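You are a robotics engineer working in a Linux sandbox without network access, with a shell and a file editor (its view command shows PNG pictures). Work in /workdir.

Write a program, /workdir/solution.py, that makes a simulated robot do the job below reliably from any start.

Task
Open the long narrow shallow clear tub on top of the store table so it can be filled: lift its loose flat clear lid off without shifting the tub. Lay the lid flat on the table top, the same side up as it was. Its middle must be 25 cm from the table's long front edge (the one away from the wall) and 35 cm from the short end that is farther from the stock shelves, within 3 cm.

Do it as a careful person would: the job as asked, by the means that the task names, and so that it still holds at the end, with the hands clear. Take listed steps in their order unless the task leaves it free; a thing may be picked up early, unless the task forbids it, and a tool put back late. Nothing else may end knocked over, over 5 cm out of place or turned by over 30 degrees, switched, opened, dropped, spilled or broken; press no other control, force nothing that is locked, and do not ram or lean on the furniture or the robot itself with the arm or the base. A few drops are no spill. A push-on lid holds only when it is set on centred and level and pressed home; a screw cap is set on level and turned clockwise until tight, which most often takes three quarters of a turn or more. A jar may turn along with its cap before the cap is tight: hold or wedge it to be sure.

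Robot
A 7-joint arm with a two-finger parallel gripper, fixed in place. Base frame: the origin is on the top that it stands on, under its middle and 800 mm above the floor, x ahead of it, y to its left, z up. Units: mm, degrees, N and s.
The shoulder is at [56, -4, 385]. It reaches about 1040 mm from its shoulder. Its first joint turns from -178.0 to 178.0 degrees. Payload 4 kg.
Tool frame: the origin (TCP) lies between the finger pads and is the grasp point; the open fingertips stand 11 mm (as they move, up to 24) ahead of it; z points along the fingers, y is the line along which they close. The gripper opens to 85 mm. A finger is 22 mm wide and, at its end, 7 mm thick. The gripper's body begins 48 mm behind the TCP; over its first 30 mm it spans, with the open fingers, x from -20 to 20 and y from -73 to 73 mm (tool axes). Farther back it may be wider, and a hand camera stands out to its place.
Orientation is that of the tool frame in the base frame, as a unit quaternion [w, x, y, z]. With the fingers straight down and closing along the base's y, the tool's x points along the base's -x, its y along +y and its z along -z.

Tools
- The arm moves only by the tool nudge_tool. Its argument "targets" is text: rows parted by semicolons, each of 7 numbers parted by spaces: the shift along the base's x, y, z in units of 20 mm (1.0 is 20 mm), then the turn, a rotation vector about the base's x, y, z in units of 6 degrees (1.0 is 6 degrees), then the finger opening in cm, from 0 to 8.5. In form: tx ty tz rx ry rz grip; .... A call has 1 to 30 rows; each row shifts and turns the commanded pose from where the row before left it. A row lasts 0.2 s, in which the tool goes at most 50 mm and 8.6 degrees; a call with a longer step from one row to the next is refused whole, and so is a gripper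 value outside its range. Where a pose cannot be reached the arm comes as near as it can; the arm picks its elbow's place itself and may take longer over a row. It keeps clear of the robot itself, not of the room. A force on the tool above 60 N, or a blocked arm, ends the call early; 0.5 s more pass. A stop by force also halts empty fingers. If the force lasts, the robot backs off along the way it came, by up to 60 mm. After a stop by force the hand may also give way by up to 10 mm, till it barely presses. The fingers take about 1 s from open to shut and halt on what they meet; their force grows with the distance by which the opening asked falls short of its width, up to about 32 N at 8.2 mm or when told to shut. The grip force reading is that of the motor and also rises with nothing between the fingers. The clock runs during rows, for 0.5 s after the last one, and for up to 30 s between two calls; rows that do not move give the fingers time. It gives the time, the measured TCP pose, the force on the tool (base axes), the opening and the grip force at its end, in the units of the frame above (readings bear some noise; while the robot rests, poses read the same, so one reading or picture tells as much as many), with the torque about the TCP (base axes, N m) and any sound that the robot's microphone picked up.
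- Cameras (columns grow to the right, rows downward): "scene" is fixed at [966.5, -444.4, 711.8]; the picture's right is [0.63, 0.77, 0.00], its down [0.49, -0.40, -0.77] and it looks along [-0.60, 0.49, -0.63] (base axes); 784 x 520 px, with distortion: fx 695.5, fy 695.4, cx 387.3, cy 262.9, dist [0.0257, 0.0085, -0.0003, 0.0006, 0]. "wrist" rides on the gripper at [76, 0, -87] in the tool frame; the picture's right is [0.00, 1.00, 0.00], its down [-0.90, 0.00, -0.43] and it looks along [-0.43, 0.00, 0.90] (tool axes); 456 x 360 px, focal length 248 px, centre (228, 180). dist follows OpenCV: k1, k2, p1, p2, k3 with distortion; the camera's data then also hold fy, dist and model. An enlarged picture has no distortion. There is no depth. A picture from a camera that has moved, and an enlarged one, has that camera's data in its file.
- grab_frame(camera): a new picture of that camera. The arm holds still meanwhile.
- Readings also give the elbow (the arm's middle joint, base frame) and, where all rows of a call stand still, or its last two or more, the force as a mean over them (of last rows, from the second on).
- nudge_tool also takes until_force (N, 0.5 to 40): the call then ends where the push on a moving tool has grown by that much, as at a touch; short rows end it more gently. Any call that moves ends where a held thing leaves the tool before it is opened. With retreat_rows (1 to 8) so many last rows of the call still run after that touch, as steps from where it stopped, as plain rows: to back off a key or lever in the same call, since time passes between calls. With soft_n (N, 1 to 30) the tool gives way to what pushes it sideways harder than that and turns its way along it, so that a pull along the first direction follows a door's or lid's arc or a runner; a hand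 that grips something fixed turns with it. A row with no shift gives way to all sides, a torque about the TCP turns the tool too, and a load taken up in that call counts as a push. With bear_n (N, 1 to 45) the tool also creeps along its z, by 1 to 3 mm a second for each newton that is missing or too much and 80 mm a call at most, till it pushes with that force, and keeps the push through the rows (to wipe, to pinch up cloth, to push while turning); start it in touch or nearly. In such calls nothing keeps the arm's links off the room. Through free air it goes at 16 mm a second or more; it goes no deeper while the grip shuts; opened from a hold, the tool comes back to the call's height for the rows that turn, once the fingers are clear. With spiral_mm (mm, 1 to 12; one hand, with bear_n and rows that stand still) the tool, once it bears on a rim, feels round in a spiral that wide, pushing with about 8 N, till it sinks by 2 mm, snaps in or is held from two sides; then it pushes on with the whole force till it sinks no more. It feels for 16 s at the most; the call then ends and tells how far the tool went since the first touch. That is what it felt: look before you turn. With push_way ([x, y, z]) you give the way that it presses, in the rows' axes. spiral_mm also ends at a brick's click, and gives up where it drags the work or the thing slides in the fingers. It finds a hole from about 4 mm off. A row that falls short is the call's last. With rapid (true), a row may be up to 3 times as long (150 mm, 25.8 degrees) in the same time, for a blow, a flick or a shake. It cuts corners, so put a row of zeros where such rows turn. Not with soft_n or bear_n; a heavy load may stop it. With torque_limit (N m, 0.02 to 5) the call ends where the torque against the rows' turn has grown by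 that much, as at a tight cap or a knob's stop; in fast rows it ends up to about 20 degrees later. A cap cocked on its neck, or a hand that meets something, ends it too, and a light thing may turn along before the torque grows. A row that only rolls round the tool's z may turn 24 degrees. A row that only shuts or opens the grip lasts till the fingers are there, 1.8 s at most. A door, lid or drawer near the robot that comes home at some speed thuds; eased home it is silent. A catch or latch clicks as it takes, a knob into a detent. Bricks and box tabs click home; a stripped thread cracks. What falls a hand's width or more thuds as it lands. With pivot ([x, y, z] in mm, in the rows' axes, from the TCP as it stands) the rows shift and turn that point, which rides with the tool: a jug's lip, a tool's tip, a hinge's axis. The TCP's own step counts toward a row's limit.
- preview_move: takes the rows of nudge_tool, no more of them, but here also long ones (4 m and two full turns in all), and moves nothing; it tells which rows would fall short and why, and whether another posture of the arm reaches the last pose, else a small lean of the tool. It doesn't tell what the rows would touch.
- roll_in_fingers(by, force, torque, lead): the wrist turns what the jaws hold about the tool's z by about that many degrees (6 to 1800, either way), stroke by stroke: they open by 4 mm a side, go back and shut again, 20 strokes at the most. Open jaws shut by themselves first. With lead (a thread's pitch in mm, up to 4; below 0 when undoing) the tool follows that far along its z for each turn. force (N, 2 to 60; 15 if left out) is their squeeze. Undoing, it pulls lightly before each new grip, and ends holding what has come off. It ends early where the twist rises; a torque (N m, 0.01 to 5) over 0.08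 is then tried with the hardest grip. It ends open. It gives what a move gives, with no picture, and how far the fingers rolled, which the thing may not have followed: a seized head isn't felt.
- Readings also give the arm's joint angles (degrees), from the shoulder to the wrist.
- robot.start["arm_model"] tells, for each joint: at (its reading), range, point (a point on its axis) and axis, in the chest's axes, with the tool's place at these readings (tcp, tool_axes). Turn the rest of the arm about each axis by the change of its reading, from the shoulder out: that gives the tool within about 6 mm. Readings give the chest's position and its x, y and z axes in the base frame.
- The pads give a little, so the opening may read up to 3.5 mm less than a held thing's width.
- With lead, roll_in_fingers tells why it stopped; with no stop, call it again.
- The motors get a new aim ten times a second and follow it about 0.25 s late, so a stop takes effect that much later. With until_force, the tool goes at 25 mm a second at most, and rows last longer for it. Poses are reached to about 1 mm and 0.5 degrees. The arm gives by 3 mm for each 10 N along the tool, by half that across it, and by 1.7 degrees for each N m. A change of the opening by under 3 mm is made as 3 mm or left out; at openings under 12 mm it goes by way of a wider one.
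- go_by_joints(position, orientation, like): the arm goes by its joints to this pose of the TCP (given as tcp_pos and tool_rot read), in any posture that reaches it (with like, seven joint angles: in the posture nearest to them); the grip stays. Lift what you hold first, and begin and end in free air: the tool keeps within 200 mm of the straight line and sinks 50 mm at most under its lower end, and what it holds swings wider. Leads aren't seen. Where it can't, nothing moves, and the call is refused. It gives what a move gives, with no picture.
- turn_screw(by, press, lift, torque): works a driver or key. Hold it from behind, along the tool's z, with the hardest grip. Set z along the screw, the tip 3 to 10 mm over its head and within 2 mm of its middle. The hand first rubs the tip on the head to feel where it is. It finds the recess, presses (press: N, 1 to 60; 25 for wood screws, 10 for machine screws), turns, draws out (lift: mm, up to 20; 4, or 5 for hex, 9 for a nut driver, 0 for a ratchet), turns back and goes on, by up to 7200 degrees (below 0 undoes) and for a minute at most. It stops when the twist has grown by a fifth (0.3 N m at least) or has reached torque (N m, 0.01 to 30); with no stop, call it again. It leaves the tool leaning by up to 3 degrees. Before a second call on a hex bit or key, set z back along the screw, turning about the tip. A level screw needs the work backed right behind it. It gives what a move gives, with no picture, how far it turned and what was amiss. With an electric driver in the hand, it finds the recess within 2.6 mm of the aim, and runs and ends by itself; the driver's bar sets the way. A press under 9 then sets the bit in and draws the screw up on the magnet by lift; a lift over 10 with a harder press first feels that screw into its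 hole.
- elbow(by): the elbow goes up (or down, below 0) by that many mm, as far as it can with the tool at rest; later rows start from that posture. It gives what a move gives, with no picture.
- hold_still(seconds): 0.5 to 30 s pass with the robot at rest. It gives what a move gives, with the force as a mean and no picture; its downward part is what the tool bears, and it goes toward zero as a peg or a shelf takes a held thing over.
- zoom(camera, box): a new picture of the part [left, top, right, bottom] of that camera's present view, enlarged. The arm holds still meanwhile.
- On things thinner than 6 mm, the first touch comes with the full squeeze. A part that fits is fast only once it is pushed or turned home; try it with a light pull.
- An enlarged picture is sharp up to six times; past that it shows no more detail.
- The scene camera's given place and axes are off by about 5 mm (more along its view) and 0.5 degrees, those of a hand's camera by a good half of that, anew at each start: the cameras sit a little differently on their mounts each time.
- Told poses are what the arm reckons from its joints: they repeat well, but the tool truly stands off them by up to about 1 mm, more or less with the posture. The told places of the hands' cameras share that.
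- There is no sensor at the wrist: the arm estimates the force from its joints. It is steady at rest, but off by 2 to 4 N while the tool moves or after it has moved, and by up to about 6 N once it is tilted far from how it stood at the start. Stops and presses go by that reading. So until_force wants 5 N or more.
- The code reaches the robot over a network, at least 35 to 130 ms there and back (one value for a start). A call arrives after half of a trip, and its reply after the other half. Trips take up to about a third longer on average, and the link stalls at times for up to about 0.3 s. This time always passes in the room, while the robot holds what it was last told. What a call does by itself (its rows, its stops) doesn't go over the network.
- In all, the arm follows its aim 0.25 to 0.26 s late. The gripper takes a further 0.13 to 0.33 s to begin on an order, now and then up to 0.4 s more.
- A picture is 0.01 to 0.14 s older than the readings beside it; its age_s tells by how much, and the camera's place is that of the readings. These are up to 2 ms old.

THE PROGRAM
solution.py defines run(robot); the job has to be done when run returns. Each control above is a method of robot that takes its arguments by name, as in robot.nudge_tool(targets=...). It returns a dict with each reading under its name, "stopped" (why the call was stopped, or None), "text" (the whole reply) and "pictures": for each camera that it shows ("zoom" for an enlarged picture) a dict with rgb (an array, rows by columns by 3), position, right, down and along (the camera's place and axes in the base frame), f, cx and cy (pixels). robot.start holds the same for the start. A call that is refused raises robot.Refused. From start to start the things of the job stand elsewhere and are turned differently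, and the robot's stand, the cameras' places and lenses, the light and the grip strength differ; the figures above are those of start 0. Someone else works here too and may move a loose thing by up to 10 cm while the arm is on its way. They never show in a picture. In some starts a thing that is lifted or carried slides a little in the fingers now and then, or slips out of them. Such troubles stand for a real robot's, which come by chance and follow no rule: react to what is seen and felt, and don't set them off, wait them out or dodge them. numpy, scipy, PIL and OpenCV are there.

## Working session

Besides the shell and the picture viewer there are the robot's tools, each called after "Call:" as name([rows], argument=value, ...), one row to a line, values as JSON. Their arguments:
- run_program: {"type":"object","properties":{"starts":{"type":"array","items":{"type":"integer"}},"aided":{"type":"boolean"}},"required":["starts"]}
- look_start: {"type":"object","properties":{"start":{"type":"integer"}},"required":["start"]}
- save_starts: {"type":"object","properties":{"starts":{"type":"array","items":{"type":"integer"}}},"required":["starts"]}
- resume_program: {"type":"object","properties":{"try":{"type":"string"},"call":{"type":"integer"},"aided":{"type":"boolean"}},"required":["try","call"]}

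Start 0 reads:
clock: 0.0
tcp_pos: [324.0, -275.8, 311.5]
tool_rot: [0.0, 0.001, 1.0, 0.0]
contact_force: [0.0, 0.0, 0.0]
torque: [0.0, 0.0, 0.0]
gripper_width: 85.2
grasp_force: 0.1
joint angles: [-43.1, 16.0, 4.2, 106.4, -1.4, 57.7, -132.2]
elbow: [141.0, -82.9, 789.0]
chest position: [0.0, 0.1, 384.9]
chest axes: [[1.0, -0.0004, 0.0], [0.0004, 1.0, 0.0], [0.0, 0.0, 1.0]]
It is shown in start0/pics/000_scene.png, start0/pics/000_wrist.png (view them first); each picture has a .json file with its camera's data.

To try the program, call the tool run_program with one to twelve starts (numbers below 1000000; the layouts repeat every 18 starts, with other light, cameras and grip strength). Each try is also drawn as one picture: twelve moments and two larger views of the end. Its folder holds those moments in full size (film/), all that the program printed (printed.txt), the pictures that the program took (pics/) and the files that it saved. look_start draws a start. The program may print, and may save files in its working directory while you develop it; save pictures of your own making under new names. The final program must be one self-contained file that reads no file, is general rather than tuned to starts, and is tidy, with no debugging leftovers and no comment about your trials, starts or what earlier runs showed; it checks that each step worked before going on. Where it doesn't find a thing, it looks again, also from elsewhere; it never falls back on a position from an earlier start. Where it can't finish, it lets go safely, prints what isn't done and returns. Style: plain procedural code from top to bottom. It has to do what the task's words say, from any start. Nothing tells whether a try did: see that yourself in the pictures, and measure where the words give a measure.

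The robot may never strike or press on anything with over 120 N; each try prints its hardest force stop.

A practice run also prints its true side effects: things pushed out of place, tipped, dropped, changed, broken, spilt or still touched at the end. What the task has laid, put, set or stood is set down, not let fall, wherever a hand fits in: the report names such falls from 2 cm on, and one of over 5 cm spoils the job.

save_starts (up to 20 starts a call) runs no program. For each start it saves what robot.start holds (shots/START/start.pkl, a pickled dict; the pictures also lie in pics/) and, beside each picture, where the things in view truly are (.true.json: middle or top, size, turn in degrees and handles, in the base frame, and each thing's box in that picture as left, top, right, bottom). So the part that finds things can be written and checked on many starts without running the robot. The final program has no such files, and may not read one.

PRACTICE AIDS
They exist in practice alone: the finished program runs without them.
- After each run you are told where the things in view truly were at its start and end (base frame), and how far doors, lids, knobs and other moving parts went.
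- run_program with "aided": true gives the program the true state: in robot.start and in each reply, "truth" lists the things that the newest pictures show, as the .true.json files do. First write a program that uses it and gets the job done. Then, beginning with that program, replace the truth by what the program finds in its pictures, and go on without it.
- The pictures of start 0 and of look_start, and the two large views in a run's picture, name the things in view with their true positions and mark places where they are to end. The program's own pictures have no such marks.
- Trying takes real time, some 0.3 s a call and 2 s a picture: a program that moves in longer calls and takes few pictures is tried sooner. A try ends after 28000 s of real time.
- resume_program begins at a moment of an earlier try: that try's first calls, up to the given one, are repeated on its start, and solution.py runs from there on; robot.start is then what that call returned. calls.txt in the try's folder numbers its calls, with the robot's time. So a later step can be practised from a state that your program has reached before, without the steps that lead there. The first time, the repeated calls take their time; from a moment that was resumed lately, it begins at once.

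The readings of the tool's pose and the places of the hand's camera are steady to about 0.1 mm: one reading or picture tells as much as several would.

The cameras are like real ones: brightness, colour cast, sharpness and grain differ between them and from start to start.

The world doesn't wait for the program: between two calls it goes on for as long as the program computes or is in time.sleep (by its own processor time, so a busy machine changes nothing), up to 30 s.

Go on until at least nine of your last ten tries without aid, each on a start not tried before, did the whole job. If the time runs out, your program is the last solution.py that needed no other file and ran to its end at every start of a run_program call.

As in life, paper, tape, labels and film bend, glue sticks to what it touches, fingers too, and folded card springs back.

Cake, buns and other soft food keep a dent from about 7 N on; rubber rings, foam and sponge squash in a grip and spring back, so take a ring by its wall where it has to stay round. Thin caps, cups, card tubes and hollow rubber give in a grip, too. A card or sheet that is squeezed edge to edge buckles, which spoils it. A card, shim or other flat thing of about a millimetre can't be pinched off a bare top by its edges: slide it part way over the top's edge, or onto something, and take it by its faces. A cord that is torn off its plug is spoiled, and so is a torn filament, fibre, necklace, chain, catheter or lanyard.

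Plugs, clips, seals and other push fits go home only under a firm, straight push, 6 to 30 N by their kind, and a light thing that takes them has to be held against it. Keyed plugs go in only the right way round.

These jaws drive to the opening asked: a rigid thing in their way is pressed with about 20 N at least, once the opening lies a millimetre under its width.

```bash
cd /workdir; ls -laR . | head -50; cat start0/pics/*.json; nproc; free -g; python3 -V
```

```text
.:
total 16
drwxr-xr-x  4 agent agent 4096 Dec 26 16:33 .
drwxr-xr-x 22 root  root  4096 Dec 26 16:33 ..
drwxr-xr-x  2 agent agent 4096 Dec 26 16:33 pics
drwxr-xr-x  3 agent agent 4096 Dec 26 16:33 start0

./pics:
total 8
drwxr-xr-x 2 agent agent 4096 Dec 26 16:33 .
drwxr-xr-x 4 agent agent 4096 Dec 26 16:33 ..

./start0:
total 12
drwxr-xr-x 3 agent agent 4096 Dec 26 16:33 .
drwxr-xr-x 4 agent agent 4096 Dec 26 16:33 ..
drwxr-xr-x 2 agent agent 4096 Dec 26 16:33 pics

./start0/pics:
total 792
drwxr-xr-x 2 agent agent   4096 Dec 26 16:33 .
drwxr-xr-x 3 agent agent   4096 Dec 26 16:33 ..
-rw-r--r-- 1 agent agent    271 Jan  1  1970 000_scene.json
-rw-r--r-- 1 agent agent 581578 Jan  1  1970 000_scene.png
-rw-r--r-- 1 agent agent    191 Jan  1  1970 000_wrist.json
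-rw-r--r-- 1 agent agent 209356 Jan  1  1970 000_wrist.png
{"position": [966.5, -444.4, 711.8], "right": [0.6343, 0.7731, 0.0], "down": [0.49, -0.4021, -0.7734], "along": [-0.5979, 0.4906, -0.6339], "f": 695.5, "cx": 387.3, "cy": 262.9, "fy": 695.4, "dist": [0.0257, 0.0085, -0.0003, 0.0006, 0], "model": "radial", "age_s": 0.017}{"position": [247.4, -275.9, 398.5], "right": [0.0029, 1.0, 0.0015], "down": [0.902, -0.0033, 0.4317], "along": [0.4317, 0.0001, -0.902], "f": 247.6, "cx": 228.0, "cy": 180.0, "age_s": 0.042}2
               total        used        free      shared  buff/cache   available
Mem:               3           0           3           0           0           3
Swap:              0           0           0
Python 3.13.15
```

View /workdir/start0/pics/000_scene.png

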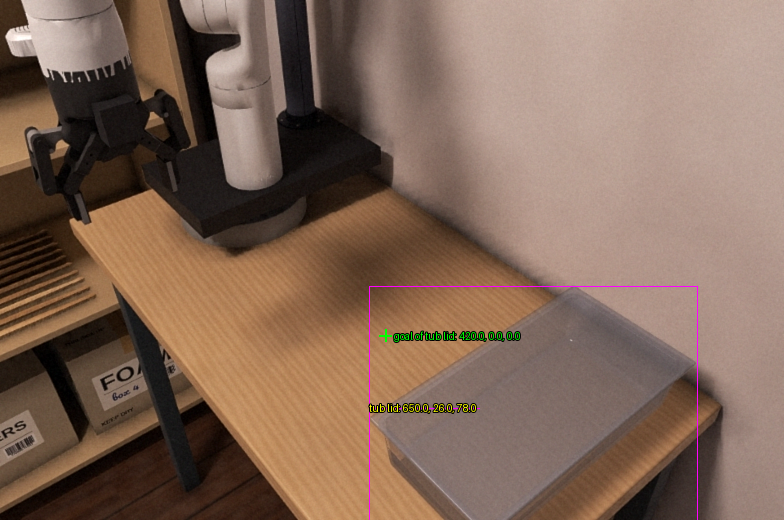

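View /workdir/start0/pics/000_wrist.png

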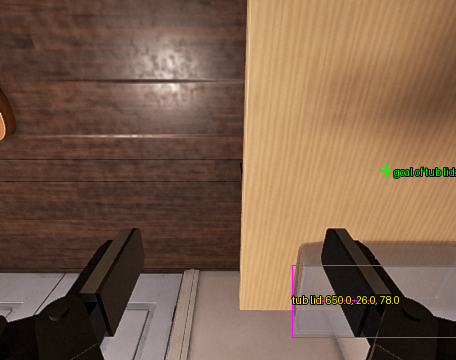

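Call:
save_starts(starts=[0,1,2,3,4,5,6,7,8,9,10,11,12,13,14,15,16,17])

```text
shots/0: start.pkl, pics/000_scene.true.json, pics/000_wrist.true.json
shots/1: start.pkl, pics/000_scene.true.json, pics/000_wrist.true.json
shots/2: start.pkl, pics/000_scene.true.json, pics/000_wrist.true.json
shots/3: start.pkl, pics/000_scene.true.json, pics/000_wrist.true.json
shots/4: start.pkl, pics/000_scene.true.json, pics/000_wrist.true.json
shots/5: start.pkl, pics/000_scene.true.json, pics/000_wrist.true.json
shots/6: start.pkl, pics/000_scene.true.json, pics/000_wrist.true.json
shots/7: start.pkl, pics/000_scene.true.json, pics/000_wrist.true.json
shots/8: start.pkl, pics/000_scene.true.json, pics/000_wrist.true.json
shots/9: start.pkl, pics/000_scene.true.json, pics/000_wrist.true.json
shots/10: start.pkl, pics/000_scene.true.json, pics/000_wrist.true.json
shots/11: start.pkl, pics/000_scene.true.json, pics/000_wrist.true.json
shots/12: start.pkl, pics/000_scene.true.json, pics/000_wrist.true.json
shots/13: start.pkl, pics/000_scene.true.json, pics/000_wrist.true.json
shots/14: start.pkl, pics/000_scene.true.json, pics/000_wrist.true.json
shots/15: start.pkl, pics/000_scene.true.json, pics/000_wrist.true.json
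shots/16: start.pkl, pics/000_scene.true.json, pics/000_wrist.true.json
shots/17: start.pkl, pics/000_scene.true.json, pics/000_wrist.true.json
```

```bash
cd /workdir; ls -R shots/0; for i in $(seq 0 17); do echo $i; cat shots/$i/pics/000_scene.true.json; echo; done; python3 -c "
import pickle
s=pickle.load(open('shots/0/start.pkl','rb'))
for k,v in s.items():
    if k=='pictures':
        for c,p in v.items(): print(c,{a:(b if a!='rgb' else b.shape) for a,b in p.items()})
    else: print(k,v)
"
```

```text
shots/0:
pics
start.pkl

shots/0/pics:
000_scene.json
000_scene.png
000_scene.true.json
000_wrist.json
000_wrist.png
000_wrist.true.json
0
{"time_s": 0.0, "things": [{"name": "tub lid", "centre": [650.0, 26.0, 78.0], "size": [185.0, 355.0, 6.0], "yaw": 180.0, "tilt": 0, "foot_top_z": [75.0, 81.0], "box": [369, 286, 697, 529]}, {"name": "store table", "top": [300.0, -52.0, 0.0], "size": [800.0, 340.0], "yaw": 0.0}]}
1
{"time_s": 0.0, "things": [{"name": "tub lid", "centre": [650.0, -75.0, 78.0], "size": [185.0, 355.0, 6.0], "yaw": 180.0, "tilt": 0, "foot_top_z": [75.0, 81.0], "box": [424, 105, 603, 229]}, {"name": "store table", "top": [300.0, -52.0, 0.0], "size": [800.0, 340.0], "yaw": 0.0}, {"name": "clear tub", "centre": [650.0, -75.0, 38.0], "size": [170.0, 340.0, 75.0], "yaw": 180.0, "tilt": 0, "foot_top_z": [0.0, 75.0], "box": [429, 111, 597, 240]}]}
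2
{"time_s": 0.0, "things": [{"name": "tub lid", "centre": [650.0, 5.0, 78.0], "size": [185.0, 355.0, 6.0], "yaw": 180.0, "tilt": 0, "foot_top_z": [75.0, 81.0], "box": [442, 134, 632, 241]}, {"name": "store table", "top": [300.0, -2.0, 0.0], "size": [800.0, 340.0], "yaw": 0.0}, {"name": "clear tub", "centre": [650.0, 5.0, 38.0], "size": [170.0, 340.0, 75.0], "yaw": 180.0, "tilt": 0, "foot_top_z": [0.0, 75.0], "box": [447, 138, 626, 262]}]}
3
{"time_s": 0.0, "things": [{"name": "tub lid", "centre": [628.0, 0.0, 78.0], "size": [185.0, 355.0, 6.0], "yaw": 180.0, "tilt": 0, "foot_top_z": [75.0, 81.0], "box": [558, 194, 760, 365]}, {"name": "store table", "top": [250.0, -52.0, 0.0], "size": [800.0, 340.0], "yaw": 0.0}, {"name": "clear tub", "centre": [628.0, 0.0, 38.0], "size": [170.0, 340.0, 75.0], "yaw": 180.0, "tilt": 0, "foot_top_z": [0.0, 75.0], "box": [562, 197, 749, 391]}]}
4
{"time_s": 0.0, "things": [{"name": "tub lid", "centre": [694.0, 50.0, 78.0], "size": [185.0, 355.0, 6.0], "yaw": 180.0, "tilt": 0, "foot_top_z": [75.0, 81.0], "box": [292, 324, 651, 524]}, {"name": "store table", "top": [300.0, -2.0, 0.0], "size": [800.0, 340.0], "yaw": 0.0}]}
5
{"time_s": 0.0, "things": [{"name": "tub lid", "centre": [650.0, -108.0, 78.0], "size": [185.0, 355.0, 6.0], "yaw": 180.0, "tilt": 0, "foot_top_z": [75.0, 81.0], "box": [231, 311, 496, 470]}, {"name": "store table", "top": [300.0, -52.0, 0.0], "size": [800.0, 340.0], "yaw": 0.0}, {"name": "clear tub", "centre": [650.0, -108.0, 38.0], "size": [170.0, 340.0, 75.0], "yaw": 180.0, "tilt": 0, "foot_top_z": [0.0, 75.0], "box": [237, 316, 493, 466]}]}
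6
{"time_s": 0.0, "things": [{"name": "tub lid", "centre": [650.0, 99.0, 78.0], "size": [185.0, 355.0, 6.0], "yaw": 180.0, "tilt": 0, "foot_top_z": [75.0, 81.0], "box": [519, 120, 724, 296]}, {"name": "store table", "top": [300.0, -2.0, 0.0], "size": [800.0, 340.0], "yaw": 0.0}, {"name": "clear tub", "centre": [650.0, 99.0, 38.0], "size": [170.0, 340.0, 75.0], "yaw": 180.0, "tilt": 0, "foot_top_z": [0.0, 75.0], "box": [523, 126, 717, 316]}]}
7
{"time_s": 0.0, "things": [{"name": "tub lid", "centre": [600.0, 91.0, 78.0], "size": [185.0, 355.0, 6.0], "yaw": 180.0, "tilt": 0, "foot_top_z": [75.0, 81.0], "box": [446, 134, 602, 263]}, {"name": "store table", "top": [250.0, -2.0, 0.0], "size": [800.0, 340.0], "yaw": 0.0}, {"name": "clear tub", "centre": [600.0, 91.0, 38.0], "size": [170.0, 340.0, 75.0], "yaw": 180.0, "tilt": 0, "foot_top_z": [0.0, 75.0], "box": [450, 138, 596, 281]}]}
8
{"time_s": 0.0, "things": [{"name": "tub lid", "centre": [650.0, -72.0, 78.0], "size": [185.0, 355.0, 6.0], "yaw": 180.0, "tilt": 0, "foot_top_z": [75.0, 81.0], "box": [269, 332, 635, 528]}, {"name": "store table", "top": [300.0, -52.0, 0.0], "size": [800.0, 340.0], "yaw": 0.0}, {"name": "clear tub", "centre": [650.0, -72.0, 38.0], "size": [170.0, 340.0, 75.0], "yaw": 180.0, "tilt": 0, "foot_top_z": [0.0, 75.0], "box": [277, 336, 623, 528]}]}
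9
{"time_s": 0.0, "things": [{"name": "tub lid", "centre": [650.0, 34.0, 78.0], "size": [185.0, 355.0, 6.0], "yaw": 180.0, "tilt": 0, "foot_top_z": [75.0, 81.0], "box": [557, 175, 733, 362]}, {"name": "store table", "top": [300.0, -52.0, 0.0], "size": [800.0, 340.0], "yaw": 0.0}, {"name": "clear tub", "centre": [650.0, 34.0, 38.0], "size": [170.0, 340.0, 75.0], "yaw": 180.0, "tilt": 0, "foot_top_z": [0.0, 75.0], "box": [559, 179, 726, 383]}]}
10
{"time_s": 0.0, "things": [{"name": "tub lid", "centre": [691.0, 0.0, 78.0], "size": [185.0, 355.0, 6.0], "yaw": 180.0, "tilt": 0, "foot_top_z": [75.0, 81.0], "box": [351, 297, 675, 528]}, {"name": "store table", "top": [300.0, -52.0, 0.0], "size": [800.0, 340.0], "yaw": 0.0}, {"name": "clear tub", "centre": [691.0, 0.0, 38.0], "size": [170.0, 340.0, 75.0], "yaw": 180.0, "tilt": 0, "foot_top_z": [0.0, 75.0], "box": [360, 306, 664, 528]}]}
11
{"time_s": 0.0, "things": [{"name": "tub lid", "centre": [600.0, -17.0, 78.0], "size": [185.0, 355.0, 6.0], "yaw": 180.0, "tilt": 0, "foot_top_z": [75.0, 81.0], "box": [224, 300, 465, 418]}, {"name": "store table", "top": [250.0, -2.0, 0.0], "size": [800.0, 340.0], "yaw": 0.0}, {"name": "clear tub", "centre": [600.0, -17.0, 38.0], "size": [170.0, 340.0, 75.0], "yaw": 180.0, "tilt": 0, "foot_top_z": [0.0, 75.0], "box": [230, 304, 462, 434]}]}
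12
{"time_s": 0.0, "things": [{"name": "tub lid", "centre": [635.0, 0.0, 78.0], "size": [185.0, 355.0, 6.0], "yaw": 180.0, "tilt": 0, "foot_top_z": [75.0, 81.0], "box": [529, 146, 741, 308]}, {"name": "store table", "top": [250.0, -52.0, 0.0], "size": [800.0, 340.0], "yaw": 0.0}, {"name": "clear tub", "centre": [635.0, 0.0, 38.0], "size": [170.0, 340.0, 75.0], "yaw": 180.0, "tilt": 0, "foot_top_z": [0.0, 75.0], "box": [533, 150, 732, 333]}]}
13
{"time_s": 0.0, "things": [{"name": "tub lid", "centre": [650.0, 171.0, 78.0], "size": [185.0, 355.0, 6.0], "yaw": 180.0, "tilt": 0, "foot_top_z": [75.0, 81.0], "box": [467, 117, 618, 258]}, {"name": "store table", "top": [300.0, 48.0, 0.0], "size": [800.0, 340.0], "yaw": 0.0}, {"name": "clear tub", "centre": [650.0, 171.0, 38.0], "size": [170.0, 340.0, 75.0], "yaw": 180.0, "tilt": 0, "foot_top_z": [0.0, 75.0], "box": [466, 121, 613, 270]}]}
14
{"time_s": 0.0, "things": [{"name": "tub lid", "centre": [650.0, 105.0, 78.0], "size": [185.0, 355.0, 6.0], "yaw": 180.0, "tilt": 0, "foot_top_z": [75.0, 81.0], "box": [465, 248, 697, 452]}, {"name": "store table", "top": [300.0, -2.0, 0.0], "size": [800.0, 340.0], "yaw": 0.0}, {"name": "clear tub", "centre": [650.0, 105.0, 38.0], "size": [170.0, 340.0, 75.0], "yaw": 180.0, "tilt": 0, "foot_top_z": [0.0, 75.0], "box": [473, 254, 691, 476]}]}
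15
{"time_s": 0.0, "things": [{"name": "tub lid", "centre": [711.0, 100.0, 78.0], "size": [185.0, 355.0, 6.0], "yaw": 180.0, "tilt": 0, "foot_top_z": [75.0, 81.0], "box": [540, 208, 700, 426]}, {"name": "store table", "top": [300.0, 48.0, 0.0], "size": [800.0, 340.0], "yaw": 0.0}, {"name": "clear tub", "centre": [711.0, 100.0, 38.0], "size": [170.0, 340.0, 75.0], "yaw": 180.0, "tilt": 0, "foot_top_z": [0.0, 75.0], "box": [544, 214, 696, 439]}]}
16
{"time_s": 0.0, "things": [{"name": "tub lid", "centre": [650.0, 105.0, 78.0], "size": [185.0, 355.0, 6.0], "yaw": 180.0, "tilt": 0, "foot_top_z": [75.0, 81.0], "box": [443, 107, 602, 256]}, {"name": "store table", "top": [300.0, -2.0, 0.0], "size": [800.0, 340.0], "yaw": 0.0}, {"name": "clear tub", "centre": [650.0, 105.0, 38.0], "size": [170.0, 340.0, 75.0], "yaw": 180.0, "tilt": 0, "foot_top_z": [0.0, 75.0], "box": [447, 112, 602, 270]}]}
17
{"time_s": 0.0, "things": [{"name": "tub lid", "centre": [711.0, 100.0, 78.0], "size": [185.0, 355.0, 6.0], "yaw": 180.0, "tilt": 0, "foot_top_z": [75.0, 81.0], "box": [493, 133, 694, 243]}, {"name": "store table", "top": [300.0, 48.0, 0.0], "size": [800.0, 340.0], "yaw": 0.0}]}
stopped None
text clock: 0.0
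tcp_pos: [324.0, -275.8, 311.5]
tool_rot: [0.0, 0.001, 1.0, 0.0]
contact_force: [0.0, 0.0, 0.0]
torque: [0.0, 0.0, 0.0]
gripper_width: 85.2
grasp_force: 0.1
joint angles: [-43.1, 16.0, 4.2, 106.4, -1.4, 57.7, -132.2]
elbow: [141.0, -82.9, 789.0]
chest position: [0.0, 0.1, 384.9]
chest axes: [[1.0, -0.0004, 0.0], [0.0004, 1.0, 0.0], [0.0, 0.0, 1.0]]
clock 0.0
tcp_pos [324.0, -275.8, 311.5]
tool_rot [0.0, 0.001, 1.0, 0.0]
contact_force [0.0, 0.0, 0.0]
torque [0.0, 0.0, 0.0]
gripper_width 85.2
grasp_force 0.1
joint angles [-43.1, 16.0, 4.2, 106.4, -1.4, 57.7, -132.2]
elbow [141.0, -82.9, 789.0]
chest position [0.0, 0.1, 384.9]
chest axes [[1.0, -0.0004, 0.0], [0.0004, 1.0, 0.0], [0.0, 0.0, 1.0]]
scene {'position': array([ 966.5, -444.4,  711.8]), 'right': array([0.6343, 0.7731, 0.    ]), 'down': array([ 0.49  , -0.4021, -0.7734]), 'along': array([-0.5979,  0.4906, -0.6339]), 'f': 695.5, 'cx': 387.3, 'cy': 262.9, 'fy': 695.4, 'dist': array([ 0.0257,  0.0085, -0.0003,  0.0006,  0.    ]), 'model': 'radial', 'age_s': 0.017, 'rgb': (520, 784, 3)}
wrist {'position': array([ 247.4, -275.9,  398.5]), 'right': array([0.0029, 1.    , 0.0015]), 'down': array([ 0.902 , -0.0033,  0.4317]), 'along': array([ 4.317e-01,  1.000e-04, -9.020e-01]), 'f': 247.6, 'cx': 228.0, 'cy': 180.0, 'age_s': 0.042, 'rgb': (360, 456, 3)}
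arm_model {'at': [-43.13, 15.96, 4.17, 106.42, -1.38, 57.67, -132.19], 'range': [[-175.0, 175.0], [-126.0, 126.0], [-175.0, 175.0], [2.0, 145.0], [-175.0, 175.0], [-117.0, 117.0], [-175.0, 175.0]], 'point': [[60.0, 0.0, -128.3], [56.3, -3.9, 0.0], [94.2, -48.1, 202.3], [141.1, -83.3, 404.5], [263.9, -209.6, 292.9], [324.1, -275.9, 236.2], [324.2, -275.7, 68.8]], 'axis': [[0.0, 0.0, 1.0], [0.6837, 0.7298, 0.0], [-0.2006, 0.188, -0.9615], [0.7329, 0.68, -0.02], [-0.5669, 0.6267, 0.5348], [0.7418, 0.6706, 0.0004], [-0.0003, -0.0003, 1.0]], 'slides': [False, False, False, False, False, False, False], 'tcp': [324.3, -275.7, -73.3], 'tool_axes': [[-1.0, 0.0012, -0.0003], [0.0012, 1.0, 0.0003], [0.0003, 0.0003, -1.0]]}
```

```bash
cd /workdir; cat > sheet.py <<'E'
import pickle, numpy as np
from PIL import Image, ImageDraw
for part in range(3):
    W=Image.new('RGB',(784*2,520*3))
    for k in range(6):
        i=part*6+k
        s=pickle.load(open(f'shots/{i}/start.pkl','rb'))
        im=Image.fromarray(s['pictures']['scene']['rgb']); ImageDraw.Draw(im).text((5,5),str(i),fill='red')
        W.paste(im,((k%2)*784,(k//2)*520))
    W.save(f'/tmp/scene{part}.png')
W=Image.new('RGB',(456*4,360*5))
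for i in range(18):
    s=pickle.load(open(f'shots/{i}/start.pkl','rb'))
    im=Image.fromarray(s['pictures']['wrist']['rgb']); ImageDraw.Draw(im).text((5,5),str(i),fill='red')
    W.paste(im,((i%4)*456,(i//4)*360))
    print(i,s['tcp_pos'],s['tool_rot'],s['joint angles'],s['chest position'],s['pictures']['scene']['position'],s['pictures']['scene']['f'],s['pictures']['wrist']['f'], s['pictures']['wrist'].get('dist'))
W.save('/tmp/wrist.png')
E
python3 sheet.py
```

```text
0 [324.0, -275.8, 311.5] [0.0, 0.001, 1.0, 0.0] [-43.1, 16.0, 4.2, 106.4, -1.4, 57.7, -132.2] [0.0, 0.1, 384.9] [ 966.5 -444.4  711.8] 695.5 247.6 None
1 [485.5, -244.3, 321.2] [0.0, 0.0, 1.0, 0.0] [-14.7, 29.5, 24.2, 85.2, -12.6, 68.0, -139.2] [0.0, -0.1, 384.8] [-118.2 -459.6  873.7] 489.9 247.6 None
2 [543.5, -3.7, 256.1] [0.001, 0.0, 1.0, 0.0] [-33.1, 45.4, -57.8, 90.8, 41.0, 67.1, 146.4] [0.0, 0.1, 384.7] [-170.5 -576.3  701. ] 538.6 247.6 None
3 [530.4, 80.7, 321.0] [0.0, 0.0, 1.0, 0.0] [-22.2, 37.8, -55.0, 86.0, 31.7, 72.8, 143.4] [-0.1, -0.1, 384.7] [ 224.6 -745.6  777.5] 695.5 247.6 None
4 [367.2, -298.3, 219.5] [0.0, 0.0, 1.0, 0.0] [-40.2, 29.3, 5.8, 105.8, -4.0, 45.1, -131.9] [-0.1, 0.1, 384.8] [1140.1 -152.2  704.4] 695.5 247.6 None
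5 [505.2, -200.0, 300.3] [0.0, 0.0, 1.0, 0.0] [-0.2, 32.8, 38.7, 88.2, -21.6, 66.7, -136.9] [-0.0, 0.0, 384.9] [884.1 -44.1 880. ] 561.5 247.6 None
6 [536.3, 90.2, 269.6] [0.001, 0.0, 1.0, 0.001] [-22.7, 45.3, -59.9, 89.4, 41.0, 69.5, 135.3] [-0.0, -0.0, 384.6] [ 155.1 -593.8  835.2] 676.8 247.6 None
7 [614.6, -123.5, 215.6] [0.001, 0.0, 1.0, 0.0] [7.9, 49.0, 39.8, 76.6, -32.0, 65.6, -144.7] [0.1, -0.0, 384.9] [ -25.6 -828.4 1069.6] 695.5 247.6 None
8 [632.3, -44.0, 123.8] [0.0, 0.0, 1.0, 0.0] [15.0, 57.2, 37.7, 78.9, -37.9, 56.7, -149.1] [0.1, -0.0, 384.7] [ 953.8 -342.9  760.3] 695.5 247.6 None
9 [538.4, -73.4, 246.6] [0.0, 0.001, 1.0, 0.0] [19.8, 38.7, 46.6, 93.9, -31.2, 61.2, -144.0] [-0.1, 0.0, 384.7] [ 325.7 -677.4  830.8] 695.5 247.6 None
10 [633.1, -5.1, 124.1] [0.0, 0.0, 1.0, 0.0] [19.0, 57.3, 37.9, 79.0, -38.1, 56.7, -152.8] [-0.1, 0.1, 384.8] [ 942.1 -388.3  807.4] 695.5 247.6 None
11 [304.3, 220.1, 232.3] [-0.001, 0.001, 1.0, 0.0] [34.0, 18.5, -9.7, 122.4, 4.8, 39.5, 133.0] [-0.0, -0.1, 384.8] [1254.7  126.3  977.5] 695.5 247.6 None
12 [444.3, 134.0, 219.1] [0.0, 0.0, 1.0, 0.0] [-5.9, 32.4, -35.7, 108.9, 25.5, 46.8, 136.5] [-0.2, 0.0, 384.6] [ 117.5 -740.9  763.3] 695.5 247.6 None
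13 [460.4, 124.7, 263.4] [0.0, 0.0, 1.0, 0.001] [-13.9, 32.1, -45.9, 103.0, 27.2, 56.6, 137.0] [0.0, -0.2, 384.7] [  -8.7 -652.9 1163.1] 695.5 247.6 None
14 [538.2, -72.7, 262.8] [0.0, 0.0, 1.0, 0.0] [19.4, 36.9, 45.6, 92.6, -28.8, 62.8, -146.1] [-0.1, 0.2, 384.8] [ 807.2 -581.9  656.1] 649.3 247.6 None
15 [543.6, 26.0, 277.0] [0.003, 0.001, 1.0, 0.002] [-30.7, 44.6, -60.3, 89.0, 40.4, 70.1, 143.3] [-0.1, -0.0, 384.8] [ 582.5 -578.4  820.7] 649.6 247.6 None
16 [553.8, -255.2, 258.6] [0.0, 0.0, 1.0, 0.0] [-10.0, 42.9, 32.6, 76.3, -23.4, 67.5, -135.5] [-0.0, 0.1, 384.8] [  84.5 -554.4  907.5] 591.7 247.6 None
17 [282.2, 248.0, 316.6] [0.0, 0.0, 1.0, 0.0] [44.6, 9.8, -3.9, 113.7, 0.8, 56.5, 131.1] [0.1, 0.0, 384.8] [ -69.8 -629.7  664.5] 591.9 247.6 None
```

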